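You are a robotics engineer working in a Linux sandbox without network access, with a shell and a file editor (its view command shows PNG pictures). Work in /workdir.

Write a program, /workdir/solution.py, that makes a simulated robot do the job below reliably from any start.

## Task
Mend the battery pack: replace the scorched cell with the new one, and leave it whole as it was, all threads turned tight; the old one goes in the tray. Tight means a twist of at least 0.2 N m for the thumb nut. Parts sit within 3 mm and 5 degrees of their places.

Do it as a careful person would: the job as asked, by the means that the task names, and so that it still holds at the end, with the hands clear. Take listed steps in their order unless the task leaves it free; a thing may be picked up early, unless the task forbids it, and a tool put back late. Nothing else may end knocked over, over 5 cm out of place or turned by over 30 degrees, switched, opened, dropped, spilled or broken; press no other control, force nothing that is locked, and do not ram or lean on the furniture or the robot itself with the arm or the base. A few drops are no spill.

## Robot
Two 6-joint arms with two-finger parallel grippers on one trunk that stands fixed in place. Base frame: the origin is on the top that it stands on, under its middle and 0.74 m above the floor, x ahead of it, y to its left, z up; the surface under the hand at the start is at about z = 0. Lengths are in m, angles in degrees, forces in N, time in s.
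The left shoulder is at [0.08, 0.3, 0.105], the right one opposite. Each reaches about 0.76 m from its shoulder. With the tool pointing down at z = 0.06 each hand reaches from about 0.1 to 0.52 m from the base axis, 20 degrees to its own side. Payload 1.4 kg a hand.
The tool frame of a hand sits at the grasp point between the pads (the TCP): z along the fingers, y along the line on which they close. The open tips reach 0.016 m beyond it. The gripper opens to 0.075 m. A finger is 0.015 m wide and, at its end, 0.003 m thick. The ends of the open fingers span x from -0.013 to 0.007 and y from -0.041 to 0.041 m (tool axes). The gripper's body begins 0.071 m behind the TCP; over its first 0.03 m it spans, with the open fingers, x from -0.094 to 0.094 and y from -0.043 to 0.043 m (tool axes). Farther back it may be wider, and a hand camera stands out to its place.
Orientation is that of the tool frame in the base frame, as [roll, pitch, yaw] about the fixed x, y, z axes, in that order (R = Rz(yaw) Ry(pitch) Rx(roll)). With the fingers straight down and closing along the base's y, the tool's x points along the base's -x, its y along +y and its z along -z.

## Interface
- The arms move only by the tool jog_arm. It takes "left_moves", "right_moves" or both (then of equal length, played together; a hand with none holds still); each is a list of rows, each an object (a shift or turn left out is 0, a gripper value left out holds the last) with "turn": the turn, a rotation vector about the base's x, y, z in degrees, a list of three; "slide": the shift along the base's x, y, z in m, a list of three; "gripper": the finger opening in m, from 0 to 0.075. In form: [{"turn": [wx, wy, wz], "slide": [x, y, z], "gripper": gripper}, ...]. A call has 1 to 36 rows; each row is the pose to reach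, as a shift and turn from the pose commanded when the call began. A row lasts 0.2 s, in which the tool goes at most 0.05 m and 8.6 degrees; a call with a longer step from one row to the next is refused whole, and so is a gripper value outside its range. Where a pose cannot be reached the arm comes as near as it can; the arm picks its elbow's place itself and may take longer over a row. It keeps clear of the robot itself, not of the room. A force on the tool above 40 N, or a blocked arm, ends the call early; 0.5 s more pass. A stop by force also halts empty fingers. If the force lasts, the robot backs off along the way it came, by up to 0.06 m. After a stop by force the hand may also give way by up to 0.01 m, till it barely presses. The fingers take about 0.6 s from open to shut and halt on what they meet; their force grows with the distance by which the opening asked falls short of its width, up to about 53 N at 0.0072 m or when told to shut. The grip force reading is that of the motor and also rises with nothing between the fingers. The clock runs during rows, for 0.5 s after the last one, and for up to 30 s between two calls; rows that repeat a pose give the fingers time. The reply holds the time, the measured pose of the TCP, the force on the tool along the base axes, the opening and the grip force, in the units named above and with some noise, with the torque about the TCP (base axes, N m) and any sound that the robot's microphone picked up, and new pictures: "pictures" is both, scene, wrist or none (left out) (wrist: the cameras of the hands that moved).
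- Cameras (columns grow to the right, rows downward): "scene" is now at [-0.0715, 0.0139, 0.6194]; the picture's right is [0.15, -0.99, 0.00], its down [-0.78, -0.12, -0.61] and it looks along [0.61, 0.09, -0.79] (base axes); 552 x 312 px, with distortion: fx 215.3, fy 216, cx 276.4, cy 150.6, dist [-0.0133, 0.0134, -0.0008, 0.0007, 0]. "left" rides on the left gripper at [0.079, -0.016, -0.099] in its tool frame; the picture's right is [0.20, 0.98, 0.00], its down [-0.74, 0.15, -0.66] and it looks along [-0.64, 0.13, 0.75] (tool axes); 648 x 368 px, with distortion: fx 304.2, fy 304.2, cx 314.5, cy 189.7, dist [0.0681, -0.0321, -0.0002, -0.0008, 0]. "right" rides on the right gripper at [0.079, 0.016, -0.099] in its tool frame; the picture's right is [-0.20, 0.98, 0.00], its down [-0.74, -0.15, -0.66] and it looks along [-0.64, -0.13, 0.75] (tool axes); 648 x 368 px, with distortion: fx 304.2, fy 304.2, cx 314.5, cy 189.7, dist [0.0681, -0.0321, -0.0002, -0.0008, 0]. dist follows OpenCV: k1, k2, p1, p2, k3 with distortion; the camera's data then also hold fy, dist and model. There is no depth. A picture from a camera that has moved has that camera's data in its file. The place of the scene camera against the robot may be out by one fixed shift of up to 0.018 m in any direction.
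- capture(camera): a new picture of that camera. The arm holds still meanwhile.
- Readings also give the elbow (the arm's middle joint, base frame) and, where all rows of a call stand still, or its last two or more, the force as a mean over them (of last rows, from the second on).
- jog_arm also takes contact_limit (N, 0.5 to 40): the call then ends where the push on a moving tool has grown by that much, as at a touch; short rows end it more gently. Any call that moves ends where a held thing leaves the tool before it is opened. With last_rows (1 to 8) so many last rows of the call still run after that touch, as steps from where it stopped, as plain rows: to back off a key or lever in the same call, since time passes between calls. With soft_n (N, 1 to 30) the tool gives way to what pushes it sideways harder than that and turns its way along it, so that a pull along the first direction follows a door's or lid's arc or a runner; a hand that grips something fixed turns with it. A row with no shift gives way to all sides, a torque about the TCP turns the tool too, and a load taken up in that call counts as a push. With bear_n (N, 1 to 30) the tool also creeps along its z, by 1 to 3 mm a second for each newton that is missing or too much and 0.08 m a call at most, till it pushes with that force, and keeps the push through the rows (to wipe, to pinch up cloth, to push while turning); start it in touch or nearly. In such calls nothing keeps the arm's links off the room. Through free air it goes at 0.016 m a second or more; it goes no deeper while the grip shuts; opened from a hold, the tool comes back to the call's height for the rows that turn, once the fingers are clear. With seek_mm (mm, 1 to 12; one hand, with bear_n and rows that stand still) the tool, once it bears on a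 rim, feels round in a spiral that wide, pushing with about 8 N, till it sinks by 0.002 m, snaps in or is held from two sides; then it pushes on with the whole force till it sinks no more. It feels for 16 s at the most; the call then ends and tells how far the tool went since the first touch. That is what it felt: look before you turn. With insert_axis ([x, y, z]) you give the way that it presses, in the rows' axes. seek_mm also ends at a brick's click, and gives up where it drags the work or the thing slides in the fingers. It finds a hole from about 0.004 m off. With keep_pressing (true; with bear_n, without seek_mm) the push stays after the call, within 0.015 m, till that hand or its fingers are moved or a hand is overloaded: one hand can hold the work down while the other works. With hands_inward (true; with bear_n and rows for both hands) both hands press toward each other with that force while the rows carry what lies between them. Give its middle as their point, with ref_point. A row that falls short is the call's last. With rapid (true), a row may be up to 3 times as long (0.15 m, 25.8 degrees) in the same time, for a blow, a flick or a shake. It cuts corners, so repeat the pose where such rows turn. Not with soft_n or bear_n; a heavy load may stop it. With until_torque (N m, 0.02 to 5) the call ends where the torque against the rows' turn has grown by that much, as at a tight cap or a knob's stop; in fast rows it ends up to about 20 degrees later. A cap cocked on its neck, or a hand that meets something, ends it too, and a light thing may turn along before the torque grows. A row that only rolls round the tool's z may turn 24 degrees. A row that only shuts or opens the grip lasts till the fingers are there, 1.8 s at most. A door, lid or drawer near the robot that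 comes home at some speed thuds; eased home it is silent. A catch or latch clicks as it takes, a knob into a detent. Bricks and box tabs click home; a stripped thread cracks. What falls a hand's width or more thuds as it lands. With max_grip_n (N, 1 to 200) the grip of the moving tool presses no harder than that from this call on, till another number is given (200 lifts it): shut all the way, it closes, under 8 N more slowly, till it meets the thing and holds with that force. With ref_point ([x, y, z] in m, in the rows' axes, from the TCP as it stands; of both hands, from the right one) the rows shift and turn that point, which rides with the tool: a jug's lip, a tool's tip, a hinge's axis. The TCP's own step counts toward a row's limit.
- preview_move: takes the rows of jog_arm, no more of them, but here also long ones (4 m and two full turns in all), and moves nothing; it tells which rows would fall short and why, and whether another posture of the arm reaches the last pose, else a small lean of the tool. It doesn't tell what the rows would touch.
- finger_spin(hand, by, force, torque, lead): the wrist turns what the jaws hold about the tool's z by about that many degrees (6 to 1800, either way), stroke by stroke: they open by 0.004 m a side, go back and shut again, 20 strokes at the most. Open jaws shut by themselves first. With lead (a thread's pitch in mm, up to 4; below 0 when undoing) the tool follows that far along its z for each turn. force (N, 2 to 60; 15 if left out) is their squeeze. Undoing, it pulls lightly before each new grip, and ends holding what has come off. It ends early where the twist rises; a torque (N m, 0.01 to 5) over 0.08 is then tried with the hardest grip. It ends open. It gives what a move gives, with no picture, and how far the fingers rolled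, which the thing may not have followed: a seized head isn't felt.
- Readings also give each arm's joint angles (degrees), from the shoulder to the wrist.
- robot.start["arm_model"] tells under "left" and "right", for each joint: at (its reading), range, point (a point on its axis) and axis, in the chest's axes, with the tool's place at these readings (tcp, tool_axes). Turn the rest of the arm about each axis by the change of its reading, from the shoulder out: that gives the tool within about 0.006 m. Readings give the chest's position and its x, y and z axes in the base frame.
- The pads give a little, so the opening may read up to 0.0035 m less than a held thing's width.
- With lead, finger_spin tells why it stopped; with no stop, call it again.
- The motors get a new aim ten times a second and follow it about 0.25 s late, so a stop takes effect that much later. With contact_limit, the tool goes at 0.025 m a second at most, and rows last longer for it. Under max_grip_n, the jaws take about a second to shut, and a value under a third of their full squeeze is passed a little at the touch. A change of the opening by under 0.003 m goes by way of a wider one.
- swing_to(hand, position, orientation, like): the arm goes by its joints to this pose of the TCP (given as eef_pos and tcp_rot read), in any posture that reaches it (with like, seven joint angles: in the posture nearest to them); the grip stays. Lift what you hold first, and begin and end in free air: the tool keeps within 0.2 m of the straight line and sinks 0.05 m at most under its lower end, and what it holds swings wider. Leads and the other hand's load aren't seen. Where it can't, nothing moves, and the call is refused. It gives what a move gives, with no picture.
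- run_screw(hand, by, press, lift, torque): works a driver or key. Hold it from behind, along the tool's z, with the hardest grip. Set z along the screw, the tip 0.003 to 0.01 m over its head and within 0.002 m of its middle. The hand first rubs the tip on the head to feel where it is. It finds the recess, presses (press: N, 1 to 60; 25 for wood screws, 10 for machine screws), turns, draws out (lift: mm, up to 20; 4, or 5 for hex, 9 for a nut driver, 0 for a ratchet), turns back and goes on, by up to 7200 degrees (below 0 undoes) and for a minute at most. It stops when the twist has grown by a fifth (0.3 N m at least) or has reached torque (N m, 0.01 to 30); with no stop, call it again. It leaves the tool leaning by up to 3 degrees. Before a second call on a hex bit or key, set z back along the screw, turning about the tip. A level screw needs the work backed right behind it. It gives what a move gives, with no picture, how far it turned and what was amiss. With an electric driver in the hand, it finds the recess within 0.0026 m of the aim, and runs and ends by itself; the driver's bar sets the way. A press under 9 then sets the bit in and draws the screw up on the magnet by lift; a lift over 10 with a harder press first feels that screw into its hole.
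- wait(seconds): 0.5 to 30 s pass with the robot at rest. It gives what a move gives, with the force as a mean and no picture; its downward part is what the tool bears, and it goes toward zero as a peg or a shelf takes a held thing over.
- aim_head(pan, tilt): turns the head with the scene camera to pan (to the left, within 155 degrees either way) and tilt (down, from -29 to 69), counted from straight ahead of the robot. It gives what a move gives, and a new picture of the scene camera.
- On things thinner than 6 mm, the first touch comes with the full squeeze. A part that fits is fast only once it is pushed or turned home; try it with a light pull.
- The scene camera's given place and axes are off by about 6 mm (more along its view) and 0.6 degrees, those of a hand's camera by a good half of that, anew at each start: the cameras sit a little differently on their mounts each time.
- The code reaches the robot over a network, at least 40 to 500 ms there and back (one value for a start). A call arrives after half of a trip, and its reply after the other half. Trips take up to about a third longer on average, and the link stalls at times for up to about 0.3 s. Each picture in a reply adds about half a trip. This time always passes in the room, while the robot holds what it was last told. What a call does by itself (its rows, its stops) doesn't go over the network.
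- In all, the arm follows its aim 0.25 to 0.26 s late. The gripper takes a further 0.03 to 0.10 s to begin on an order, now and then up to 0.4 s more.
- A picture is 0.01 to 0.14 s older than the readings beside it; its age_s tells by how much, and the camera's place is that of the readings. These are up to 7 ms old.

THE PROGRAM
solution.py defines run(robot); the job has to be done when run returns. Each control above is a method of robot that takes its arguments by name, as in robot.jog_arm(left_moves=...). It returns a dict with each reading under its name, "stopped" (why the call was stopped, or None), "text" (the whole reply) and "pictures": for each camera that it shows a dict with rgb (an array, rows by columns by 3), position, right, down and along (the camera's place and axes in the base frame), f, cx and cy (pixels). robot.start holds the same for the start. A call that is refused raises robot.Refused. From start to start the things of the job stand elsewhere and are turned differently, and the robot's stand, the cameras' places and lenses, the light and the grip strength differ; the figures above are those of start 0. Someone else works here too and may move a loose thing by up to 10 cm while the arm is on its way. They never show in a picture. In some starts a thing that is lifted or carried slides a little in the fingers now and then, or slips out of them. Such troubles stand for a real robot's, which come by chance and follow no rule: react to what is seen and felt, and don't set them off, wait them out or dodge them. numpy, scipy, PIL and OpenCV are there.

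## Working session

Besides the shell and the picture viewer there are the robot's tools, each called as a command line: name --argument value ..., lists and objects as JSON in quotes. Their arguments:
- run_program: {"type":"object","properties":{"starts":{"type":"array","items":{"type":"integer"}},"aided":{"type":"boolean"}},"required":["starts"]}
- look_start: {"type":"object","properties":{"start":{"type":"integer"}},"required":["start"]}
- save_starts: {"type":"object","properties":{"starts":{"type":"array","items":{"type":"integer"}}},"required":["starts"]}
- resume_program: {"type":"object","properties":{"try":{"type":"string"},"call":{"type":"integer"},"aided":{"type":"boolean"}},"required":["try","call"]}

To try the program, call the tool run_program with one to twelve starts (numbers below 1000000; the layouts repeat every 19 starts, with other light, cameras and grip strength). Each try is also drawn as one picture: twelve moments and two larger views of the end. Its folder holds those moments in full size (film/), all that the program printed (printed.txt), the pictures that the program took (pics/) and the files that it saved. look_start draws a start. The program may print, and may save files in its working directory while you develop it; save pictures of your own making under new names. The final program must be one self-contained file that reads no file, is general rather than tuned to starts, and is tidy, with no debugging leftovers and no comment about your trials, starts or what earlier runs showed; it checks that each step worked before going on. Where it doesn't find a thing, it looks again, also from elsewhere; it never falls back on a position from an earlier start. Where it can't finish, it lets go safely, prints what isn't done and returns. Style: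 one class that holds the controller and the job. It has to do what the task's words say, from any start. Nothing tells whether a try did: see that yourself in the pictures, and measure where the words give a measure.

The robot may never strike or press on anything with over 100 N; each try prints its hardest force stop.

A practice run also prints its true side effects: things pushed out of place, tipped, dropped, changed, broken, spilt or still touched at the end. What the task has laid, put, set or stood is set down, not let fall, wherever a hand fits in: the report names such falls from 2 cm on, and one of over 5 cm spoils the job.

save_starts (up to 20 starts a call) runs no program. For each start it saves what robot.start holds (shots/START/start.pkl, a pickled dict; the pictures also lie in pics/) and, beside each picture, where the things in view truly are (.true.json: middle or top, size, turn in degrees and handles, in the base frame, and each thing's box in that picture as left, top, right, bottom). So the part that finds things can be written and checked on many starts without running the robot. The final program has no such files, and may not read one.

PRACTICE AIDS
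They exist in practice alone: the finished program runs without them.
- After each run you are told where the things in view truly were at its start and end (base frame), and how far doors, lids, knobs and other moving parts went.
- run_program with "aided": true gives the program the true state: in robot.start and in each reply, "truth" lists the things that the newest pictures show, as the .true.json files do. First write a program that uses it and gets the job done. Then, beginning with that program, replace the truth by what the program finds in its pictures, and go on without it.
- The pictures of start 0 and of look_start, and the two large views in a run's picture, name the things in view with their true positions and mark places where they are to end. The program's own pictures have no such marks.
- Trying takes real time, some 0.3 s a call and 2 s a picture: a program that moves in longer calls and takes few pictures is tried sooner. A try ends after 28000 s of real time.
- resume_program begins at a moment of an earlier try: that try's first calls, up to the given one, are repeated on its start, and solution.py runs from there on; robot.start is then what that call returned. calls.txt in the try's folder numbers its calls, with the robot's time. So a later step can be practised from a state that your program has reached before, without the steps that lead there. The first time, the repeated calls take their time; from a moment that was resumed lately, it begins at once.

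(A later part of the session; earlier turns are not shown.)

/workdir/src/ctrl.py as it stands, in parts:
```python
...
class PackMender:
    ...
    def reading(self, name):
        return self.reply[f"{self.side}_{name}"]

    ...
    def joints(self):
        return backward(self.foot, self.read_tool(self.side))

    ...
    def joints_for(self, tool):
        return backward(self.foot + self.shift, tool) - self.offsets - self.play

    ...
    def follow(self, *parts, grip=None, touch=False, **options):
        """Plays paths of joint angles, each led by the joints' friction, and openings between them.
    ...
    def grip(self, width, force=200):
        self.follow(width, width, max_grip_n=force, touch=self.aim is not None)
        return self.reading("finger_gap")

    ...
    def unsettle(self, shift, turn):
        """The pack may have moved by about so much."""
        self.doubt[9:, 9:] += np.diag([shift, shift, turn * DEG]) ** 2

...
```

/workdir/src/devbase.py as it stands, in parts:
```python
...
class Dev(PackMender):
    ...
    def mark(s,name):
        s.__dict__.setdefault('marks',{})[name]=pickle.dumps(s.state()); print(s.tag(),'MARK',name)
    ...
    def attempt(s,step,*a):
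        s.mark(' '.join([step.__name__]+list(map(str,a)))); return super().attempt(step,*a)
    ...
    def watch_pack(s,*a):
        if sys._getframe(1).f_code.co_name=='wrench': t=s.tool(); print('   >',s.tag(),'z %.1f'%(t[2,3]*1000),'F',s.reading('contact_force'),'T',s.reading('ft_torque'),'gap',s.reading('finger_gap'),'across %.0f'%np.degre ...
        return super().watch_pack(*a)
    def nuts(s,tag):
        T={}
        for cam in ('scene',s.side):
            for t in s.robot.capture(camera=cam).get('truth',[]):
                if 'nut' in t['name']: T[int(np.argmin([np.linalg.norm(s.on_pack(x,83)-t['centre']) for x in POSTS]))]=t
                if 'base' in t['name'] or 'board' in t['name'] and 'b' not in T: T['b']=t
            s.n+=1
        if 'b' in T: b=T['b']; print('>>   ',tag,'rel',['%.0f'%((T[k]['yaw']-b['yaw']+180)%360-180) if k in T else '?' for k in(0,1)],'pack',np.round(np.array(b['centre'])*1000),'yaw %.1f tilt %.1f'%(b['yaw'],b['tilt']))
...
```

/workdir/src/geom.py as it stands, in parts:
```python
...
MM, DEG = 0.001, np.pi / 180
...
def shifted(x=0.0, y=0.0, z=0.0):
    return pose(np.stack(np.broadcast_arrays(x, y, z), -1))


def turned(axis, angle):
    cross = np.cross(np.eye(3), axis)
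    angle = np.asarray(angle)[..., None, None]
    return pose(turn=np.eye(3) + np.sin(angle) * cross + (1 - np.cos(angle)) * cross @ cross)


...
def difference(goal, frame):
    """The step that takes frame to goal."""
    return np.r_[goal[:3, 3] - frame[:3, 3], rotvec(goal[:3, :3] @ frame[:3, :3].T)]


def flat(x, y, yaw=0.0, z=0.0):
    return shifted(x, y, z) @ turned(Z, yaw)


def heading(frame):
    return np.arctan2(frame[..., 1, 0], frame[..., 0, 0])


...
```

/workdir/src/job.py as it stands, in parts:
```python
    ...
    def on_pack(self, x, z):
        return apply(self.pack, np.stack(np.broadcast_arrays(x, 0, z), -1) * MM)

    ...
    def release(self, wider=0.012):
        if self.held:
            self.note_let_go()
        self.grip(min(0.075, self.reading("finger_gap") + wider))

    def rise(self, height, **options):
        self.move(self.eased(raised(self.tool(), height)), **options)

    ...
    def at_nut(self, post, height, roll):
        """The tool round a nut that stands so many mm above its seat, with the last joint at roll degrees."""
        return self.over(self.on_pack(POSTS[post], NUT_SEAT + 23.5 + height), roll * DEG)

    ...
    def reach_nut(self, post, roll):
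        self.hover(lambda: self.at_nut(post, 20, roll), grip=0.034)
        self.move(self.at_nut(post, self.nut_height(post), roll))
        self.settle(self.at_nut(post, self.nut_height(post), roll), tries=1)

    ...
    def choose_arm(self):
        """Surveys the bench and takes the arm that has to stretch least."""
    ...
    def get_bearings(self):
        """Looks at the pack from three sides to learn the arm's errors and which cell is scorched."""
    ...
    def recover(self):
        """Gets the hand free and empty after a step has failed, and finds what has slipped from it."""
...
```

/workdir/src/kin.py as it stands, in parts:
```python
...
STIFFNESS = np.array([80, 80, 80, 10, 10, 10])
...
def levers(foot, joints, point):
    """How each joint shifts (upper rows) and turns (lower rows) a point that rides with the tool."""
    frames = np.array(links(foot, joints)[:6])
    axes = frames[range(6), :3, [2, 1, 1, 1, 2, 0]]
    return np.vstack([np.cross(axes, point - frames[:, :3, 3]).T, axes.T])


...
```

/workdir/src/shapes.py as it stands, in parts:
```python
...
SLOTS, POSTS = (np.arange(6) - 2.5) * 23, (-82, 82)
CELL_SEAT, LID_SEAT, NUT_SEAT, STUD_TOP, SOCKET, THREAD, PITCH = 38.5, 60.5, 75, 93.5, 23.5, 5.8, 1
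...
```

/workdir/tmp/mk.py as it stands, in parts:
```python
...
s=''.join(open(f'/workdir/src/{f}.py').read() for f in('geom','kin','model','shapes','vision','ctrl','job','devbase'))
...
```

run_program --starts '[16,24,3,29,0,8]' --aided true

```text
start 16: the program ran to its end; ended at 303 s after 142 calls; force stops 3, the hardest at 40 N; side effects: none; picture: runs/030_start16/film.png
truly, at the start (base frame, m): pack base middle [0.293, -0.233, 0.047], turned -94.0 degrees; cell middle [0.297, -0.176, 0.038], turned -94.0 degrees; cell middle [0.295, -0.199, 0.038], turned -94.0 degrees; cell middle [0.294, -0.222, 0.038], turned -94.0 degrees; cell middle [0.427, -0.178, 0.033], turned 152.0 degrees; cell middle [0.291, -0.268, 0.038], turned -94.0 degrees; cell middle [0.289, -0.291, 0.038], turned -94.0 degrees; cell spacer middle [0.293, -0.233, 0.067], turned -94.0 degrees; contact board middle [0.293, -0.233, 0.081], turned -94.0 degrees; thumb nut middle [0.299, -0.151, 0.083], turned -94.0 degrees; thumb nut middle [0.288, -0.315, 0.083], turned -94.0 degrees; scorched cell middle [0.292, -0.245, 0.038], turned -94.0 degrees; pack scrap top [0.339, 0.057, 0.004], turned -45.0 degrees; tray middle [0.339, 0.057, 0.018], turned -45.0 degrees; cell holder middle [0.205, 0.007, 0.012], turned -45.0 degrees; leaflet middle [0.703, -0.17, 0.133], turned -53.0 degrees
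truly, at the end (base frame, m): pack base middle [0.286, -0.226, 0.047], turned -93.0 degrees; cell middle [0.289, -0.168, 0.038], turned -93.0 degrees; cell middle [0.288, -0.191, 0.038], turned -93.0 degrees; cell middle [0.287, -0.214, 0.038], turned -93.0 degrees; cell middle [0.284, -0.26, 0.038], turned -93.0 degrees; cell middle [0.283, -0.283, 0.038], turned -93.0 degrees; cell spacer middle [0.286, -0.226, 0.067], turned -93.0 degrees; contact board middle [0.286, -0.226, 0.081], turned -93.0 degrees; thumb nut middle [0.289, -0.144, 0.083], turned -166.0 degrees; thumb nut middle [0.282, -0.308, 0.083], turned -163.0 degrees; scorched cell middle [0.286, -0.237, 0.038], turned -93.0 degrees; pack scrap top [0.339, 0.057, 0.004], turned -45.0 degrees; cell holder middle [0.205, 0.007, 0.012], turned -45.0 degrees; tray middle [0.339, 0.057, 0.018], turned -45.0 degrees; leaflet middle [0.703, -0.17, 0.133], turned -53.0 degrees

start 24: the program ran to its end; ended at 637 s after 252 calls; force stops 1, the hardest at 40 N; side effects: none; picture: runs/030_start24/film.png
truly, at the start (base frame, m): pack base middle [0.277, 0.023, 0.047], turned -131.0 degrees; cell middle [0.269, -0.1, 0.033], turned -139.0 degrees; cell spacer middle [0.277, 0.023, 0.067], turned -131.0 degrees; contact board middle [0.277, 0.023, 0.081], turned -131.0 degrees; thumb nut middle [0.331, 0.085, 0.083], turned -131.0 degrees; thumb nut middle [0.224, -0.039, 0.083], turned -131.0 degrees; pack scrap top [0.481, 0.085, 0.004], turned -135.0 degrees; leaflet middle [0.398, -0.302, 0.133], turned -130.0 degrees; cell holder middle [0.431, 0.219, 0.012], turned -135.0 degrees; tray middle [0.481, 0.085, 0.018], turned -135.0 degrees
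truly, at the end (base frame, m): pack base middle [0.271, 0.095, 0.047], turned -27.0 degrees; cell middle [0.22, 0.121, 0.038], turned -27.0 degrees; cell middle [0.241, 0.11, 0.038], turned -27.0 degrees; cell middle [0.261, 0.1, 0.038], turned -27.0 degrees; cell middle [0.269, -0.1, 0.033], turned -139.0 degrees; cell middle [0.302, 0.079, 0.038], turned -27.0 degrees; cell middle [0.323, 0.069, 0.038], turned -27.0 degrees; cell spacer middle [0.271, 0.095, 0.067], turned -27.0 degrees; contact board middle [0.271, 0.095, 0.081], turned -27.0 degrees; thumb nut middle [0.198, 0.132, 0.083], turned -129.0 degrees; thumb nut middle [0.345, 0.058, 0.083], turned -100.0 degrees; scorched cell middle [0.282, 0.089, 0.038], turned -27.0 degrees; pack scrap top [0.51, 0.122, 0.004], turned -139.0 degrees; leaflet middle [0.398, -0.302, 0.133], turned -130.0 degrees; tray middle [0.51, 0.122, 0.018], turned -139.0 degrees; cell holder middle [0.437, 0.231, 0.012], turned -136.0 degrees
Trying again: the pack can't be made out from the nut | Trying again: the pack can't be made out from the nut

start 3: the program ran to its end; ended at 258 s after 119 calls; force stops 0; side effects: none; picture: runs/030_start3/film.png
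truly, at the start (base frame, m): pack base middle [0.347, -0.276, 0.047], turned -48.0 degrees; cell middle [0.329, -0.14, 0.033], turned 104.0 degrees; cell spacer middle [0.347, -0.276, 0.067], turned -48.0 degrees; contact board middle [0.347, -0.276, 0.081], turned -48.0 degrees; thumb nut middle [0.292, -0.215, 0.083], turned -48.0 degrees; thumb nut middle [0.402, -0.336, 0.083], turned -48.0 degrees; pack scrap top [0.304, 0.021, 0.004], turned -45.0 degrees; tray middle [0.304, 0.021, 0.018], turned -45.0 degrees; cell holder middle [0.17, -0.028, 0.012], turned -45.0 degrees; leaflet middle [0.706, -0.157, 0.133], turned -63.0 degrees
truly, at the end (base frame, m): pack base middle [0.306, -0.269, 0.047], turned -47.0 degrees; cell middle [0.267, -0.228, 0.038], turned -47.0 degrees; cell middle [0.282, -0.244, 0.038], turned -47.0 degrees; cell middle [0.298, -0.261, 0.038], turned -47.0 degrees; cell middle [0.329, -0.14, 0.033], turned 104.0 degrees; cell middle [0.329, -0.295, 0.038], turned -47.0 degrees; cell middle [0.345, -0.312, 0.038], turned -47.0 degrees; cell spacer middle [0.306, -0.27, 0.067], turned -47.0 degrees; contact board middle [0.306, -0.27, 0.081], turned -47.0 degrees; thumb nut middle [0.25, -0.209, 0.083], turned -160.0 degrees; thumb nut middle [0.362, -0.329, 0.083], turned -77.0 degrees; scorched cell middle [0.314, -0.278, 0.038], turned -47.0 degrees; pack scrap top [0.304, 0.021, 0.004], turned -45.0 degrees; tray middle [0.304, 0.021, 0.018], turned -45.0 degrees; cell holder middle [0.17, -0.028, 0.012], turned -45.0 degrees; leaflet middle [0.706, -0.157, 0.133], turned -63.0 degrees

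start 29: the program ran to its end; ended at 400 s after 175 calls; force stops 1, the hardest at 40 N; side effects: none; picture: runs/030_start29/film.png
truly, at the start (base frame, m): pack base middle [0.3, -0.205, 0.047], turned -38.0 degrees; cell middle [0.424, -0.147, 0.033], turned 142.0 degrees; cell spacer middle [0.3, -0.205, 0.067], turned -38.0 degrees; contact board middle [0.3, -0.205, 0.081], turned -38.0 degrees; thumb nut middle [0.236, -0.154, 0.083], turned -38.0 degrees; thumb nut middle [0.364, -0.256, 0.083], turned -38.0 degrees; pack scrap top [0.396, -0.014, 0.004], turned -59.0 degrees; tray middle [0.396, -0.014, 0.018], turned -59.0 degrees; cell holder middle [0.17, 0.042, 0.012], turned -45.0 degrees; leaflet middle [0.669, -0.017, 0.133], turned -48.0 degrees
truly, at the end (base frame, m): pack base middle [0.277, -0.208, 0.047], turned -34.0 degrees; contact board middle [0.277, -0.207, 0.081], turned -34.0 degrees; thumb nut middle [0.208, -0.162, 0.083], turned -105.0 degrees; pack scrap top [0.396, -0.014, 0.004], turned -59.0 degrees; cell holder middle [0.17, 0.042, 0.012], turned -45.0 degrees; tray middle [0.396, -0.014, 0.018], turned -59.0 degrees; leaflet middle [0.669, -0.017, 0.133], turned -48.0 degrees

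start 0: the program ran to its end; ended at 365 s after 162 calls; force stops 3, the hardest at 40 N; side effects: none; picture: runs/030_start0/film.png
truly, at the start (base frame, m): pack base middle [0.35, -0.027, 0.047], turned -120.0 degrees; cell middle [0.367, 0.002, 0.038], turned -120.0 degrees; cell middle [0.355, -0.017, 0.038], turned -120.0 degrees; cell middle [0.472, 0.365, 0.033], turned -21.0 degrees; cell middle [0.332, -0.057, 0.038], turned -120.0 degrees; cell middle [0.321, -0.077, 0.038], turned -120.0 degrees; cell spacer middle [0.35, -0.027, 0.067], turned -120.0 degrees; contact board middle [0.35, -0.027, 0.081], turned -120.0 degrees; thumb nut middle [0.391, 0.044, 0.083], turned -120.0 degrees; thumb nut middle [0.309, -0.098, 0.083], turned -120.0 degrees; scorched cell middle [0.344, -0.037, 0.038], turned -120.0 degrees; pack scrap top [0.415, 0.207, 0.004], turned 18.0 degrees; tray middle [0.415, 0.207, 0.018], turned 18.0 degrees; cell holder middle [0.573, 0.361, 0.012], turned -135.0 degrees; leaflet middle [0.574, -0.082, 0.133], turned -143.0 degrees
truly, at the end (base frame, m): pack base middle [0.287, 0.058, 0.047], turned -140.0 degrees; cell middle [0.331, 0.095, 0.038], turned -140.0 degrees; cell middle [0.314, 0.08, 0.038], turned -140.0 degrees; cell middle [0.472, 0.365, 0.033], turned -21.0 degrees; cell spacer middle [0.288, 0.057, 0.067], turned -140.0 degrees; contact board middle [0.288, 0.057, 0.081], turned -140.0 degrees; thumb nut middle [0.35, 0.111, 0.083], turned 149.0 degrees; thumb nut middle [0.225, 0.004, 0.083], turned 122.0 degrees; pack scrap top [0.415, 0.207, 0.004], turned 18.0 degrees; tray middle [0.415, 0.207, 0.018], turned 18.0 degrees; leaflet middle [0.574, -0.082, 0.133], turned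 -143.0 degrees; cell holder middle [0.573, 0.361, 0.012], turned -135.0 degrees

start 8: the program ran to its end; ended at 320 s after 176 calls; force stops 5, the hardest at 40 N; side effects: none; picture: runs/030_start8/film.png
truly, at the start (base frame, m): pack base middle [0.184, -0.015, 0.047], turned -178.0 degrees; cell middle [0.577, 0.237, 0.033], turned 99.0 degrees; contact board middle [0.184, -0.015, 0.081], turned -178.0 degrees; thumb nut middle [0.266, -0.011, 0.083], turned -178.0 degrees; thumb nut middle [0.102, -0.018, 0.083], turned -178.0 degrees; pack scrap top [0.395, 0.078, 0.004], turned -121.0 degrees; cell holder middle [0.502, 0.29, 0.012], turned -135.0 degrees; tray middle [0.395, 0.078, 0.018], turned -121.0 degrees; leaflet middle [0.51, -0.118, 0.133], turned -125.0 degrees
truly, at the end (base frame, m): pack base middle [0.186, 0.074, 0.047], turned 125.0 degrees; cell middle [0.219, 0.027, 0.038], turned 125.0 degrees; cell middle [0.206, 0.045, 0.038], turned 126.0 degrees; cell middle [0.192, 0.064, 0.038], turned 125.0 degrees; cell middle [0.166, 0.102, 0.038], turned 125.0 degrees; cell middle [0.152, 0.12, 0.038], turned 125.0 degrees; cell spacer middle [0.185, 0.074, 0.067], turned 125.0 degrees; contact board middle [0.185, 0.074, 0.081], turned 125.0 degrees; thumb nut middle [0.233, 0.007, 0.083], turned 66.0 degrees; thumb nut middle [0.138, 0.141, 0.083], turned 25.0 degrees; scorched cell middle [0.179, 0.083, 0.038], turned 125.0 degrees; tray middle [0.395, 0.078, 0.018], turned -121.0 degrees; leaflet middle [0.51, -0.118, 0.133], turned -125.0 degrees; cell holder middle [0.502, 0.29, 0.012], turned -135.0 degrees
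```

```bash
cd /workdir; for d in runs/030*; do echo $d; grep -v "stops so far" $d/log.txt | grep -E ">>|   >|Trying" | awk '/^   >/{match($0,/F \[[^]]*\]/); f=substr($0,RSTART,RLENGTH); n=split(f,a,","); match($0,/T \[[^]]*\]/); t=substr($0,RSTART,RLENGTH); split(t,b,","); printf("%d/%.2f ",a[3]+0,b[3]+0); next} {printf("%s",substr($0,3,75)); if($0 ~ /rel|Trying|stop/) printf("\n")}'; done
```

```text
runs/030_start0
5/0.11 8/0.14 8/0.21 5/0.21 6/0.32 5/0.14  wrench 1 10 gone 99     rel ['0', '-94'] pack [291.  35.  47.] yaw -134.0 tilt 0.0
 wrench 1 32 (stopped in row 17 (left hand)
 wrench 1 29 (stopped in row 14 (left hand)
23/0.04 20/0.26  wrench 1 26 gone 20     rel ['0', '-99'] pack [287.  27.  47.] yaw -132.0 tilt 0.0
 wrench 1 26 (stopped in row 14 (left hand)
17/0.11  wrench 1 23 gone 7     rel ['0', '-99'] pack [287.  25.  47.] yaw -132.0 tilt 0.0
7/0.16  wrench 0 10 gone 9     rel ['-5', '-98'] pack [287.  46.  47.] yaw -136.0 tilt 0.0
30/0.14 29/0.25 26/0.28 31/0.32  wrench 0 32 gone 72     rel ['-70', '-99'] pack [291.  48.  47.] yaw -135.0 tilt 0.0
25/0.30  wrench 0 32 gone 11     rel ['-71', '-98'] pack [287.  58.  47.] yaw -140.0 tilt 0.0
runs/030_start16
7/0.08 7/0.11 6/0.10 6/0.25  wrench 1 10 gone 70     rel ['0', '-66'] pack [ 290. -235.   47.] yaw -92.0 tilt 0.0
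 wrench 1 32 (stopped in row 2 (right hand)
 wrench 1 29 (stopped in row 13 (right hand
 wrench 1 26 (stopped in row 14 (right hand
18/0.04  wrench 1 23 gone 10     rel ['1', '-67'] pack [ 293. -235.   47.] yaw -94.0 tilt 0.0
17/0.01  wrench 1 23 gone 12     rel ['0', '-70'] pack [ 293. -237.   47.] yaw -93.0 tilt 0.0
8/0.05  wrench 0 10 gone 10     rel ['-7', '-70'] pack [ 294. -236.   47.] yaw -91.0 tilt 0.0
25/0.20 27/0.09  wrench 0 32 gone 32     rel ['-37', '-70'] pack [ 292. -233.   47.] yaw -92.0 tilt 0.0
23/0.32 26/0.27  wrench 0 32 gone 33     rel ['-67', '-70'] pack [ 288. -230.   47.] yaw -93.0 tilt 0.0
29/0.26  wrench 0 32 gone 8     rel ['-73', '-70'] pack [ 286. -226.   47.] yaw -93.0 tilt 0.0
runs/030_start24
8/0.14 10/0.07 6/0.12  wrench 0 10 gone 48     rel ['-46', '1'] pack [256.  25.  47.] yaw -131.0 tilt 0.0
24/0.17 25/0.26 23/0.31  wrench 0 32 gone 53     rel ['-96', '0'] pack [257.  28.  47.] yaw -131.0 tilt 0.0
24/0.27  wrench 0 32 m the nutying again: the pack can't be made out from the nut
7/0.20  wrench 0 10 m the nutying again: the pack can't be made out from the nut
9/0.13  wrench 0 10 gone 2     rel ['-103', '0'] pack [244.  49.  47.] yaw -138.0 tilt 0.0
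29/0.33  wrench 0 32 gone 13     rel ['-107', '0'] pack [245.  55.  47.] yaw -140.0 tilt 0.0
28/0.30  wrench 0 32 gone 5     rel ['-109', '0'] pack [253.  53.  47.] yaw -134.0 tilt 0.0
8/0.15  wrench 1 10 gone 12     rel ['-108', '-9'] pack [247.  55.  47.] yaw -130.0 tilt 0.0
 wrench 1 32 (stopped in row 17 (left hand)
23/0.09 24/0.08 24/0.25 23/0.32  wrench 1 29 gone 73     rel ['-109', '-70'] pack [245.  54.  47.] yaw -130.0 tilt 0.0
24/0.10  wrench 1 29 gone 13     rel ['-109', '-70'] pack [242.  55.  47.] yaw -130.0 tilt 0.0
 loosen 0    loosened rel ['-70', '?'] pack [367.  88.  47.] yaw -28.0 tilt 0.0
9/0.32  wrench 1 10 gone 3     rel ['-102', '-71'] pack [266.  89.  47.] yaw -28.0 tilt 0.0
22/0.18  wrench 1 32 gone -2     rel ['-103', '-72'] pack [269.  91.  47.] yaw -28.0 tilt 0.0
26/0.36  wrench 1 32 gone 0     rel ['-102', '-73'] pack [271.  95.  47.] yaw -27.0 tilt 0.0
runs/030_start29
7/0.11 11/0.14 10/0.16  wrench 1 10 gone 54     rel ['0', '-51'] pack [ 300. -206.   47.] yaw -38.0 tilt 0.0
23/0.08 22/0.13  wrench 1 32 gone 30     rel ['0', '-72'] pack [ 298. -210.   47.] yaw -36.0 tilt 0.0
22/0.06  wrench 1 32 gone 5     rel ['0', '-77'] pack [ 304. -209.   47.] yaw -38.0 tilt 0.0
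9/0.15 7/0.16  wrench 0 10 gone 26     rel ['-24', '?'] pack [ 305. -208.   47.] yaw -35.0 tilt 0.0
23/0.12 26/0.15  wrench 0 32 gone 32     rel ['-53', '?'] pack [ 300. -210.   47.] yaw -37.0 tilt 0.0
26/0.22 26/0.27  wrench 0 32 gone 17     rel ['-66', '-77'] pack [ 293. -211.   47.] yaw -37.0 tilt 0.0
24/0.23  wrench 0 32 gone 7     rel ['-71', '?'] pack [ 288. -211.   47.] yaw -38.0 tilt 0.0
 loosen 1    loosened rel ['-70', '-75'] pack [ 287. -212.   47.] yaw -37.0 tilt 0.0
9/0.20  wrench 0 10 gone 2     rel ['-71', '?'] pack [ 286. -211.   47.] yaw -37.0 tilt 0.0
25/0.22  wrench 0 32 gone 4     rel ['-72', '?'] pack [ 280. -210.   47.] yaw -35.0 tilt 0.0
25/0.15  wrench 0 32 gone 4     rel ['-71', '?'] pack [ 277. -208.   47.] yaw -34.0 tilt 0.0
runs/030_start3
11/0.17 10/0.13 10/0.19  wrench 0 10 gone 47     rel ['-45', '?'] pack [ 306. -273.   47.] yaw -44.0 tilt 0.0
30/0.23 29/0.26 30/0.26 27/0.31  wrench 0 32 gone 69     rel ['-111', '0'] pack [ 303. -274.   47.] yaw -44.0 tilt 0.0
28/0.42  wrench 0 32 gone 5     rel ['-113', '0'] pack [ 299. -274.   47.] yaw -43.0 tilt 0.0
8/0.13  wrench 1 10 gone 9     rel ['-112', '-7'] pack [ 304. -270.   47.] yaw -46.0 tilt 0.0
25/0.03 26/0.25  wrench 1 32 gone 31     rel ['-113', '-22'] pack [ 301. -271.   47.] yaw -43.0 tilt 0.0
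24/0.24  wrench 1 32 gone 9     rel ['-113', '-30'] pack [ 306. -269.   47.] yaw -47.0 tilt 0.0
runs/030_start8
9/0.01 7/0.20 8/0.15 9/0.18  wrench 1 10 gone 67     rel ['0', '-64'] pack [179.  76.  47.] yaw 125.0 tilt 0.0
 wrench 1 32 (stopped in row 13 (left hand)
 wrench 1 29 (stopped in row 3 (left hand):
 wrench 1 26 (stopped in row 2 (left hand):
16/0.26  wrench 1 23 (stopped in row 6 (left hand):
23/0.34  wrench 1 20 gone 12     rel ['0', '-97'] pack [187.  75.  47.] yaw 125.0 tilt 0.0
 wrench 1 20 (stopped in row 4 (left hand):
16/0.33  wrench 1 20 gone 8     rel ['0', '-101'] pack [184.  77.  47.] yaw 124.0 tilt 0.0
6/0.19  wrench 0 10 gone 10     rel ['-9', '-101'] pack [181.  76.  47.] yaw 126.0 tilt 0.0
25/0.24 26/0.25 24/0.32  wrench 0 32 gone 51     rel ['-57', '-100'] pack [185.  76.  47.] yaw 123.0 tilt 0.0
24/0.31  wrench 0 32 gone 5     rel ['-59', '-100'] pack [186.  74.  47.] yaw 125.0 tilt 0.0
```

```bash
cd /workdir; cat > tmp/e17.py <<'E'
def stroke(s,post,force,moment,place,half=15):
    def play(path):
        if not s.follow(path,touch=True): raise RuntimeError(s.reply['stopped'][:30])
    rolls=np.arange(-98,84,2.)
    mid=s.at_nut(post,0.5,rolls)@turned(Z,half*DEG)
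    roll=rolls[np.abs(mid[:,:3,1]@s.pack[:3,0]).argmax()]
    s.reach_nut(post,roll)
    turns,before,slid=np.arange(-10,2*half+1,5),s.pack,0
    tools=s.at_nut(post,0.5,roll)@turned(Z,turns*DEG); joints=s.joints_for(tools)
    spot=s.on_pack(POSTS[post],NUT_SEAT+10)
    sign=-np.sign(POSTS[post])*np.sign(tools[4,:3,0]@s.pack[:3,1])
    press=np.array([np.r_[0,0,-force,sign*moment*t[:3,0]]@levers(s.foot+s.shift,q+s.offsets,spot) for q,t in zip(joints,tools)])/STIFFNESS
    s.grip(0); now=2; out=''
    play(joints[now]+np.linspace(0,press[now],10)[1:])
    while slid<6 and now+3<len(turns):
        play((joints+press)[now+1:now+4]); now+=3
        T=np.array(s.reading('ft_torque')); F=np.array(s.reading('contact_force'))
        out+=' F%s M%.2f T%.2f g%.1f'%(np.round(s.pack[:3,:3].T@F*[np.sign(POSTS[post]),1,1]),np.sign(POSTS[post])*T@s.pack[:3,1],T[2],s.reading('finger_gap')*1000)
        s.unsettle(0.004,4)
        if not s.watch_pack(0.04): raise RuntimeError('unseen')
        slid=difference(before,s.pack)[5]/DEG
    play(joints[now]+np.linspace(press[now],0,6)[1:])
    back=round(difference(place,s.pack)[5]/DEG/5)+1
    if slid>=6 and back>0:
        play(joints[:now][::-1][:back]); s.pack=flat(*before[:2,3],heading(place)); s.unsettle(0.004,4)
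    s.release(0.011); s.rise(0.02)
    print('>> F%d M%.1f roll %d slid %.0f'%(force,moment,roll,slid),out); s.nuts('')
    return slid>=6
def job(s):
    s.choose_arm(); s.get_bearings(); s.attempt(s.bring_pack_near); s.mark('near')
    post={-27:0}.get(0,int(s.pack[0,3]*1e4)%2); place=s.pack; total=0
    for moment in (0,0.6,1.1,1.6,2.1):
        for k in range(5):
            try:
                if stroke(s,post,17,moment,place): break
                total+=1
            except RuntimeError as e: print('>> err',e); s.recover()
        if total>=7: break
E
python3 tmp/mk.py tmp/e17.py
```

```text
(no output)
```

run_program --starts '[16,29,3,0]' --aided true

```text
start 16: the program ran to its end; ended at 251 s after 128 calls; force stops 0; side effects: none; picture: runs/031_start16/film.png
truly, at the start (base frame, m): pack base middle [0.293, -0.233, 0.047], turned -94.0 degrees; cell middle [0.297, -0.176, 0.038], turned -94.0 degrees; cell middle [0.295, -0.199, 0.038], turned -94.0 degrees; cell middle [0.294, -0.222, 0.038], turned -94.0 degrees; cell middle [0.427, -0.178, 0.033], turned 152.0 degrees; cell middle [0.291, -0.268, 0.038], turned -94.0 degrees; cell middle [0.289, -0.291, 0.038], turned -94.0 degrees; cell spacer middle [0.293, -0.233, 0.067], turned -94.0 degrees; contact board middle [0.293, -0.233, 0.081], turned -94.0 degrees; thumb nut middle [0.299, -0.151, 0.083], turned -94.0 degrees; thumb nut middle [0.288, -0.315, 0.083], turned -94.0 degrees; scorched cell middle [0.292, -0.245, 0.038], turned -94.0 degrees; pack scrap top [0.339, 0.057, 0.004], turned -45.0 degrees; tray middle [0.339, 0.057, 0.018], turned -45.0 degrees; cell holder middle [0.205, 0.007, 0.012], turned -45.0 degrees; leaflet middle [0.703, -0.17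, 0.133], turned -53.0 degrees
truly, at the end (base frame, m): pack base middle [0.29, -0.248, 0.047], turned -93.0 degrees; cell middle [0.293, -0.191, 0.038], turned -93.0 degrees; cell middle [0.292, -0.213, 0.038], turned -93.0 degrees; cell middle [0.291, -0.237, 0.038], turned -93.0 degrees; cell middle [0.427, -0.178, 0.033], turned 152.0 degrees; cell middle [0.289, -0.283, 0.038], turned -93.0 degrees; cell middle [0.288, -0.306, 0.038], turned -93.0 degrees; cell spacer middle [0.291, -0.248, 0.067], turned -92.0 degrees; contact board middle [0.291, -0.248, 0.081], turned -92.0 degrees; thumb nut middle [0.294, -0.166, 0.083], turned -93.0 degrees; thumb nut middle [0.287, -0.33, 0.083], turned 173.0 degrees; scorched cell middle [0.29, -0.26, 0.038], turned -93.0 degrees; pack scrap top [0.339, 0.057, 0.004], turned -45.0 degrees; tray middle [0.339, 0.057, 0.018], turned -45.0 degrees; cell holder middle [0.205, 0.007, 0.012], turned -45.0 degrees; leaflet middle [0.703, -0.17, 0.133], turned -53.0 degrees

start 29: the program ran to its end; ended at 234 s after 109 calls; force stops 0; side effects: none; picture: runs/031_start29/film.png
truly, at the start (base frame, m): pack base middle [0.3, -0.205, 0.047], turned -38.0 degrees; cell middle [0.424, -0.147, 0.033], turned 142.0 degrees; cell spacer middle [0.3, -0.205, 0.067], turned -38.0 degrees; contact board middle [0.3, -0.205, 0.081], turned -38.0 degrees; thumb nut middle [0.236, -0.154, 0.083], turned -38.0 degrees; thumb nut middle [0.364, -0.256, 0.083], turned -38.0 degrees; pack scrap top [0.396, -0.014, 0.004], turned -59.0 degrees; tray middle [0.396, -0.014, 0.018], turned -59.0 degrees; cell holder middle [0.17, 0.042, 0.012], turned -45.0 degrees; leaflet middle [0.669, -0.017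, 0.133], turned -48.0 degrees
truly, at the end (base frame, m): pack base middle [0.31, -0.229, 0.047], turned -34.0 degrees; cell middle [0.263, -0.197, 0.038], turned -34.0 degrees; cell middle [0.281, -0.21, 0.038], turned -34.0 degrees; cell middle [0.301, -0.223, 0.038], turned -34.0 degrees; cell middle [0.424, -0.147, 0.033], turned 142.0 degrees; cell middle [0.339, -0.248, 0.038], turned -34.0 degrees; cell middle [0.358, -0.261, 0.038], turned -34.0 degrees; cell spacer middle [0.31, -0.229, 0.067], turned -34.0 degrees; contact board middle [0.31, -0.229, 0.081], turned -34.0 degrees; thumb nut middle [0.242, -0.183, 0.083], turned -34.0 degrees; thumb nut middle [0.378, -0.275, 0.083], turned -104.0 degrees; scorched cell middle [0.32, -0.236, 0.038], turned -34.0 degrees; pack scrap top [0.396, -0.014, 0.004], turned -59.0 degrees; tray middle [0.396, -0.014, 0.018], turned -59.0 degrees; cell holder middle [0.17, 0.042, 0.012], turned -45.0 degrees; leaflet middle [0.669, -0.017, 0.133], turned -48.0 degrees

start 3: the program ran to its end; ended at 272 s after 142 calls; force stops 0; side effects: none; picture: runs/031_start3/film.png
truly, at the start (base frame, m): pack base middle [0.347, -0.276, 0.047], turned -48.0 degrees; cell middle [0.329, -0.14, 0.033], turned 104.0 degrees; cell spacer middle [0.347, -0.276, 0.067], turned -48.0 degrees; contact board middle [0.347, -0.276, 0.081], turned -48.0 degrees; thumb nut middle [0.292, -0.215, 0.083], turned -48.0 degrees; thumb nut middle [0.402, -0.336, 0.083], turned -48.0 degrees; pack scrap top [0.304, 0.021, 0.004], turned -45.0 degrees; tray middle [0.304, 0.021, 0.018], turned -45.0 degrees; cell holder middle [0.17, -0.028, 0.012], turned -45.0 degrees; leaflet middle [0.706, -0.157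, 0.133], turned -63.0 degrees
truly, at the end (base frame, m): pack base middle [0.323, -0.297, 0.047], turned -48.0 degrees; cell middle [0.285, -0.253, 0.038], turned -48.0 degrees; cell middle [0.3, -0.271, 0.038], turned -48.0 degrees; cell middle [0.315, -0.288, 0.038], turned -48.0 degrees; cell middle [0.329, -0.14, 0.033], turned 104.0 degrees; cell middle [0.346, -0.322, 0.038], turned -48.0 degrees; cell middle [0.361, -0.339, 0.038], turned -48.0 degrees; cell spacer middle [0.323, -0.296, 0.067], turned -48.0 degrees; contact board middle [0.323, -0.296, 0.081], turned -48.0 degrees; thumb nut middle [0.268, -0.235, 0.083], turned -48.0 degrees; thumb nut middle [0.377, -0.358, 0.083], turned -144.0 degrees; scorched cell middle [0.331, -0.305, 0.038], turned -48.0 degrees; pack scrap top [0.304, 0.021, 0.004], turned -45.0 degrees; tray middle [0.304, 0.021, 0.018], turned -45.0 degrees; cell holder middle [0.17, -0.028, 0.012], turned -45.0 degrees; leaflet middle [0.706, -0.157, 0.133], turned -63.0 degrees

start 0: the program ran to its end; ended at 269 s after 139 calls; force stops 0; side effects: none; picture: runs/031_start0/film.png
truly, at the start (base frame, m): pack base middle [0.35, -0.027, 0.047], turned -120.0 degrees; cell middle [0.367, 0.002, 0.038], turned -120.0 degrees; cell middle [0.355, -0.017, 0.038], turned -120.0 degrees; cell middle [0.472, 0.365, 0.033], turned -21.0 degrees; cell middle [0.332, -0.057, 0.038], turned -120.0 degrees; cell middle [0.321, -0.077, 0.038], turned -120.0 degrees; cell spacer middle [0.35, -0.027, 0.067], turned -120.0 degrees; contact board middle [0.35, -0.027, 0.081], turned -120.0 degrees; thumb nut middle [0.391, 0.044, 0.083], turned -120.0 degrees; thumb nut middle [0.309, -0.098, 0.083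], turned -120.0 degrees; scorched cell middle [0.344, -0.037, 0.038], turned -120.0 degrees; pack scrap top [0.415, 0.207, 0.004], turned 18.0 degrees; tray middle [0.415, 0.207, 0.018], turned 18.0 degrees; cell holder middle [0.573, 0.361, 0.012], turned -135.0 degrees; leaflet middle [0.574, -0.082, 0.133], turned -143.0 degrees
truly, at the end (base frame, m): pack base middle [0.261, 0.02, 0.047], turned -130.0 degrees; cell middle [0.298, 0.063, 0.038], turned -130.0 degrees; cell middle [0.283, 0.046, 0.038], turned -130.0 degrees; cell middle [0.268, 0.028, 0.038], turned -130.0 degrees; cell middle [0.239, -0.007, 0.038], turned -130.0 degrees; cell middle [0.224, -0.024, 0.038], turned -130.0 degrees; cell spacer middle [0.261, 0.019, 0.067], turned -130.0 degrees; contact board middle [0.261, 0.019, 0.081], turned -130.0 degrees; thumb nut middle [0.314, 0.082, 0.083], turned -130.0 degrees; thumb nut middle [0.207, -0.043, 0.083], turned 127.0 degrees; scorched cell middle [0.253, 0.011, 0.038], turned -130.0 degrees; pack scrap top [0.415, 0.207, 0.004], turned 18.0 degrees; tray middle [0.415, 0.207, 0.018], turned 18.0 degrees; leaflet middle [0.574, -0.082, 0.133], turned -143.0 degrees
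```

```bash
cd /workdir; for d in runs/031*; do echo $d; grep -E "^>>|Error" $d/log.txt | sed 's/pack \[.*\] yaw/yaw/; s/  */ /g' | awk '/rel/{print substr($0,3); next} {printf("%s",substr($0,3))}'; done
```

```text
runs/031_start0
 F17 M0.0 roll -32 slid 1 F[ 1. 0. 12.] M0.23 T0.09 g23.2 F[ 1. 2. 13.] M0.25 T0.11 g23.2 rel ['0', '-26'] yaw -136.0 tilt 0.0
 F17 M0.0 roll -30 slid 0 F[ 2. 2. 15.] M0.39 T0.15 g23.2 F[ 2. 2. 16.] M0.26 T0.17 g23.3 rel ['0', '-54'] yaw -137.0 tilt 0.0
 F17 M0.0 roll -30 slid 7 F[ 1. 0. 15.] M0.42 T0.26 g23.6 F[ 0. 3. 16.] M0.20 T0.27 g23.7 rel ['0', '-77'] yaw -131.0 tilt 0.0
 F17 M0.6 roll -30 slid 2 F[ 2. 3. 13.] M0.64 T0.30 g23.9 F[ 0. -1. 11.] M0.76 T0.34 g23.8 rel ['0', '-100'] yaw -134.0 tilt 0.0
 F17 M0.6 roll -32 slid 9 F[ 1. 2. 18.] M0.51 T0.35 g23.7 rel ['0', '-101'] yaw -132.0 tilt 0.0
 F17 M1.1 roll -30 slid 10 F[-2. -2. 15.] M0.73 T0.32 g23.5 rel ['1', '-102'] yaw -135.0 tilt 0.0
 F17 M1.6 roll -30 slid 11 F[-3. -2. 17.] M0.70 T0.26 g23.5 rel ['0', '-103'] yaw -133.0 tilt 0.0
 F17 M2.1 roll -32 slid 10 F[-4. -1. 15.] M0.89 T0.23 g23.8 rel ['0', '-103'] yaw -130.0 tilt 0.0
runs/031_start16
 F17 M0.0 roll -10 slid 1 F[ 0. 1. 15.] M0.16 T0.10 g23.0 F[ 1. -1. 14.] M0.17 T0.13 g23.1 rel ['0', '-26'] yaw -95.0 tilt 0.0
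 F17 M0.0 roll -8 slid 2 F[ 2. 1. 16.] M0.25 T0.22 g23.2 F[ 1. -1. 15.] M0.14 T0.15 g23.3 rel ['0', '-54'] yaw -97.0 tilt 0.0
 F17 M0.0 roll -6 slid 6 F[ 2. 1. 16.] M0.27 T0.19 g23.4 F[ 2. -1. 15.] M0.31 T0.27 g23.4 rel ['0', '-76'] yaw -104.0 tilt 0.0
 F17 M0.0 roll 0 slid 13 F[ 1. -2. 16.] M0.25 T0.25 g23.6 F[ 0. 1. 14.] M0.14 T0.26 g23.6 rel ['0', '-90'] yaw -95.0 tilt 0.0
 F17 M0.6 roll -8 slid 11 F[-1. 1. 16.] M0.47 T0.34 g23.2 rel ['1', '-90'] yaw -95.0 tilt 0.0
 F17 M1.1 roll -8 slid 11 F[ 0. -1. 14.] M0.70 T0.33 g23.5 rel ['0', '-92'] yaw -94.0 tilt 0.0
 F17 M1.6 roll -8 slid 12 F[-1. -1. 9.] M0.72 T0.25 g23.7 rel ['0', '-94'] yaw -93.0 tilt 0.0
 F17 M2.1 roll -10 slid 11 F[-2. -3. 12.] M0.78 T0.19 g23.7 rel ['0', '-94'] yaw -93.0 tilt 0.0
runs/031_start29
 F17 M0.0 roll -52 slid 1 F[-2. -3. 12.] M0.16 T0.06 g23.1 F[-2. -1. 13.] M0.13 T0.05 g23.1 rel ['0', '-28'] yaw -39.0 tilt 0.0
 F17 M0.0 roll -52 slid 2 F[-1. 1. 13.] M0.15 T0.08 g23.2 F[ 1. 2. 15.] M0.15 T0.12 g23.2 rel ['0', '-54'] yaw -41.0 tilt 0.0
 F17 M0.0 roll -50 slid 7 F[ 1. 0. 15.] M0.40 T0.17 g23.4 rel ['0', '-60'] yaw -36.0 tilt 0.0
 F17 M0.6 roll -52 slid 7 F[-2. -2. 14.] M0.58 T0.22 g23.1 rel ['0', '-67'] yaw -36.0 tilt 0.0
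 F17 M1.1 roll -52 slid 11 F[-1. 1. 14.] M0.71 T0.20 g23.3 rel ['0', '-68'] yaw -34.0 tilt 0.0
 F17 M1.6 roll -54 slid 11 F[-2. -0. 12.] M0.85 T0.15 g23.1 rel ['1', '-68'] yaw -38.0 tilt 0.0
 F17 M2.1 roll -54 slid 10 F[-2. 0. 12.] M0.98 T0.26 g23.3 rel ['0', '-70'] yaw -34.0 tilt 0.0
runs/031_start3
 F17 M0.0 roll -62 slid 2 F[ 1. 1. 18.] M0.10 T0.05 g22.9 F[ 1. 4. 18.] M-0.01 T0.08 g23.0 rel ['0', '-23'] yaw -50.0 tilt 0.0
 F17 M0.0 roll -58 slid 2 F[ 1. 3. 21.] M0.28 T0.16 g23.4 F[ 1. 1. 18.] M0.11 T0.19 g23.4 rel ['0', '-51'] yaw -52.0 tilt 0.0
 F17 M0.0 roll -56 slid 3 F[ 3. 2. 17.] M0.27 T0.18 g23.4 F[ 3. 2. 16.] M0.35 T0.28 g23.4 rel ['1', '-75'] yaw -56.0 tilt 0.0
 F17 M0.0 roll -52 slid 9 F[ 2. 0. 19.] M0.43 T0.26 g23.6 F[ 2. 1. 18.] M0.36 T0.28 g23.5 rel ['0', '-92'] yaw -47.0 tilt 0.0
 F17 M0.6 roll -58 slid 11 F[ 1. 1. 17.] M0.45 T0.23 g23.3 rel ['0', '-93'] yaw -46.0 tilt 0.0
 F17 M1.1 roll -60 slid 11 F[ 1. 2. 18.] M0.65 T0.24 g23.2 rel ['0', '-94'] yaw -45.0 tilt 0.0
 F17 M1.6 roll -60 slid 12 F[-3. 1. 16.] M0.72 T0.21 g23.4 rel ['0', '-94'] yaw -45.0 tilt 0.0
 F17 M2.1 roll -62 slid 10 F[-1. 1. 16.] M0.98 T0.26 g23.8 rel ['0', '-96'] yaw -48.0 tilt 0.0
```

```bash
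cd /workdir; python3 - <<'E'
s=open('tmp/e17.py').read()
s=s.replace("def stroke(s,post,force,moment,place,half=15):","def stroke(s,post,force,moment,tilt,place,half=15):")
s=s.replace("    s.grip(0); now=2","    press+=s.joints_for(tools@shifted(z=0.013)@turned(X,sign*tilt*DEG)@shifted(z=-0.013))-joints\n    s.grip(0); now=2")
s=s.replace("'>> F%d M%.1f roll %d slid %.0f'%(force,moment,roll,slid)","'>> M%.1f t%d roll %d slid %.0f'%(moment,tilt,roll,slid)")
s=s[:s.index('def job')]+'''def job(s):
    s.choose_arm(); s.get_bearings(); s.attempt(s.bring_pack_near); s.mark('near')
    post=1; place=s.pack; total=0
    for moment,tilt in ((0.6,2),(0.8,4),(1.0,6),(1.2,9),(1.4,13)):
        for k in range(5):
            try:
                if stroke(s,post,17,moment,tilt,place): break
                total+=1
            except RuntimeError as e: print('>> err',e); s.recover()
        if total>=6: break
'''
open('tmp/e18.py','w').write(s)
E
python3 tmp/mk.py tmp/e18.py; cat > tmp/show18.sh <<'E'
for d in runs/$1*; do echo $d; grep -E "^>>|Error" $d/log.txt | sed 's/pack \[.*\] yaw/yaw/; s/  */ /g' | awk '/rel/{print substr($0,3); next} {printf("%s",substr($0,3))}'; done
E
```

```text
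(no output)
```

run_program --starts '[16,29]' --aided true

```text
start 16: the program ran to its end; ended at 260 s after 128 calls; force stops 0; side effects: none; picture: runs/032_start16/film.png
truly, at the start (base frame, m): pack base middle [0.293, -0.233, 0.047], turned -94.0 degrees; cell middle [0.297, -0.176, 0.038], turned -94.0 degrees; cell middle [0.295, -0.199, 0.038], turned -94.0 degrees; cell middle [0.294, -0.222, 0.038], turned -94.0 degrees; cell middle [0.427, -0.178, 0.033], turned 152.0 degrees; cell middle [0.291, -0.268, 0.038], turned -94.0 degrees; cell middle [0.289, -0.291, 0.038], turned -94.0 degrees; cell spacer middle [0.293, -0.233, 0.067], turned -94.0 degrees; contact board middle [0.293, -0.233, 0.081], turned -94.0 degrees; thumb nut middle [0.299, -0.151, 0.083], turned -94.0 degrees; thumb nut middle [0.288, -0.315, 0.083], turned -94.0 degrees; scorched cell middle [0.292, -0.245, 0.038], turned -94.0 degrees; pack scrap top [0.339, 0.057, 0.004], turned -45.0 degrees; tray middle [0.339, 0.057, 0.018], turned -45.0 degrees; cell holder middle [0.205, 0.007, 0.012], turned -45.0 degrees; leaflet middle [0.703, -0.17, 0.133], turned -53.0 degrees
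truly, at the end (base frame, m): pack base middle [0.289, -0.258, 0.047], turned -95.0 degrees; cell middle [0.294, -0.201, 0.038], turned -95.0 degrees; cell middle [0.292, -0.224, 0.038], turned -95.0 degrees; cell middle [0.29, -0.247, 0.038], turned -95.0 degrees; cell middle [0.427, -0.178, 0.033], turned 152.0 degrees; cell middle [0.286, -0.293, 0.038], turned -95.0 degrees; cell middle [0.285, -0.316, 0.038], turned -95.0 degrees; cell spacer middle [0.289, -0.258, 0.067], turned -94.0 degrees; contact board middle [0.289, -0.258, 0.081], turned -94.0 degrees; thumb nut middle [0.296, -0.177, 0.083], turned -95.0 degrees; thumb nut middle [0.282, -0.34, 0.083], turned 167.0 degrees; scorched cell middle [0.288, -0.27, 0.038], turned -95.0 degrees; pack scrap top [0.339, 0.057, 0.004], turned -45.0 degrees; tray middle [0.339, 0.057, 0.018], turned -45.0 degrees; cell holder middle [0.205, 0.007, 0.012], turned -45.0 degrees; leaflet middle [0.703, -0.17, 0.133], turned -53.0 degrees

start 29: the program ran to its end; ended at 308 s after 144 calls; force stops 0; side effects: none; picture: runs/032_start29/film.png
truly, at the start (base frame, m): pack base middle [0.3, -0.205, 0.047], turned -38.0 degrees; cell middle [0.424, -0.147, 0.033], turned 142.0 degrees; cell spacer middle [0.3, -0.205, 0.067], turned -38.0 degrees; contact board middle [0.3, -0.205, 0.081], turned -38.0 degrees; thumb nut middle [0.236, -0.154, 0.083], turned -38.0 degrees; thumb nut middle [0.364, -0.256, 0.083], turned -38.0 degrees; pack scrap top [0.396, -0.014, 0.004], turned -59.0 degrees; tray middle [0.396, -0.014, 0.018], turned -59.0 degrees; cell holder middle [0.17, 0.042, 0.012], turned -45.0 degrees; leaflet middle [0.669, -0.017, 0.133], turned -48.0 degrees
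truly, at the end (base frame, m): pack base middle [0.325, -0.223, 0.047], turned -38.0 degrees; cell middle [0.28, -0.187, 0.038], turned -38.0 degrees; cell middle [0.298, -0.202, 0.038], turned -38.0 degrees; cell middle [0.316, -0.216, 0.038], turned -38.0 degrees; cell middle [0.424, -0.147, 0.033], turned 142.0 degrees; cell middle [0.352, -0.245, 0.038], turned -38.0 degrees; cell middle [0.371, -0.259, 0.038], turned -38.0 degrees; cell spacer middle [0.326, -0.223, 0.067], turned -38.0 degrees; contact board middle [0.326, -0.223, 0.081], turned -38.0 degrees; thumb nut middle [0.261, -0.173, 0.083], turned -38.0 degrees; thumb nut middle [0.39, -0.274, 0.083], turned -157.0 degrees; scorched cell middle [0.334, -0.23, 0.038], turned -38.0 degrees; pack scrap top [0.396, -0.014, 0.004], turned -59.0 degrees; tray middle [0.396, -0.014, 0.018], turned -59.0 degrees; cell holder middle [0.17, 0.042, 0.012], turned -45.0 degrees; leaflet middle [0.669, -0.017, 0.133], turned -48.0 degrees
```

```bash
cd /workdir; bash tmp/show18.sh 032
```

```text
runs/032_start16
 M0.6 t2 roll -10 slid 0 F[-1. 2. 17.] M0.39 T0.13 g23.4 F[ 0. 1. 16.] M0.56 T0.23 g23.5 rel ['0', '-28'] yaw -95.0 tilt 0.0
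 M0.6 t2 roll -10 slid 1 F[ 1. 2. 17.] M0.60 T0.23 g23.4 F[-0. 2. 16.] M0.51 T0.20 g23.4 rel ['0', '-55'] yaw -97.0 tilt 0.0
 M0.6 t2 roll -8 slid 5 F[-1. -1. 16.] M0.41 T0.25 g23.4 F[ 0. 1. 16.] M0.50 T0.30 g23.4 rel ['0', '-79'] yaw -103.0 tilt 0.0
 M0.6 t2 roll -4 slid 10 F[ 1. 0. 15.] M0.63 T0.27 g23.5 F[ 0. -1. 11.] M0.39 T0.32 g23.9 rel ['0', '-96'] yaw -92.0 tilt 0.0
 M0.8 t4 roll -10 slid 8 F[-1. 2. 15.] M0.74 T0.29 g23.2 rel ['0', '-97'] yaw -94.0 tilt 0.0
 M1.0 t6 roll -10 slid 8 F[-2. 0. 14.] M0.76 T0.24 g24.1 rel ['0', '-98'] yaw -94.0 tilt 0.0
 M1.2 t9 roll -12 slid 8 F[-2. 0. 14.] M0.88 T0.27 g24.4 rel ['0', '-98'] yaw -90.0 tilt 0.0
 M1.4 t13 roll -12 slid 11 F[-1. 4. 11.] M0.54 T0.20 g24.8 rel ['0', '-98'] yaw -95.0 tilt 0.0
runs/032_start29
 M0.6 t2 roll -52 slid 0 F[ 0. 1. 12.] M0.69 T0.15 g23.2 F[-1. 1. 13.] M0.51 T0.15 g23.2 rel ['0', '-28'] yaw -40.0 tilt 0.0
 M0.6 t2 roll -52 slid 1 F[ 0. 1. 15.] M0.63 T0.10 g23.2 F[-1. 1. 13.] M0.57 T0.18 g23.2 rel ['0', '-56'] yaw -41.0 tilt 0.0
 M0.6 t2 roll -50 slid 2 F[ 1. -1. 12.] M0.80 T0.23 g23.3 F[-1. -2. 10.] M0.69 T0.29 g23.3 rel ['1', '-82'] yaw -45.0 tilt 0.0
 M0.6 t2 roll -48 slid 4 F[ 1. 0. 14.] M0.86 T0.36 g23.5 F[ 1. 1. 14.] M0.75 T0.32 g23.6 rel ['0', '-106'] yaw -50.0 tilt 0.0
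 M0.6 t2 roll -44 slid 19 F[ 0. -2. 12.] M0.76 T0.51 g23.8 F[ 3. 2. 13.] M0.79 T0.33 g24.0 rel ['0', '-114'] yaw -36.0 tilt 0.0
 M0.8 t4 roll -52 slid 11 F[-0. -2. 11.] M0.89 T0.41 g24.2 rel ['0', '-115'] yaw -36.0 tilt 0.0
 M1.0 t6 roll -54 slid 12 F[-2. -2. 12.] M0.90 T0.36 g24.3 rel ['0', '-117'] yaw -38.0 tilt 0.0
 M1.2 t9 roll -54 slid 12 F[-1. -0. 12.] M1.05 T0.34 g24.5 rel ['1', '-118'] yaw -41.0 tilt 0.0
 M1.4 t13 roll -54 slid 13 F[-3. -1. 9.] M0.69 T0.26 g24.8 rel ['0', '-119'] yaw -38.0 tilt 0.0
```

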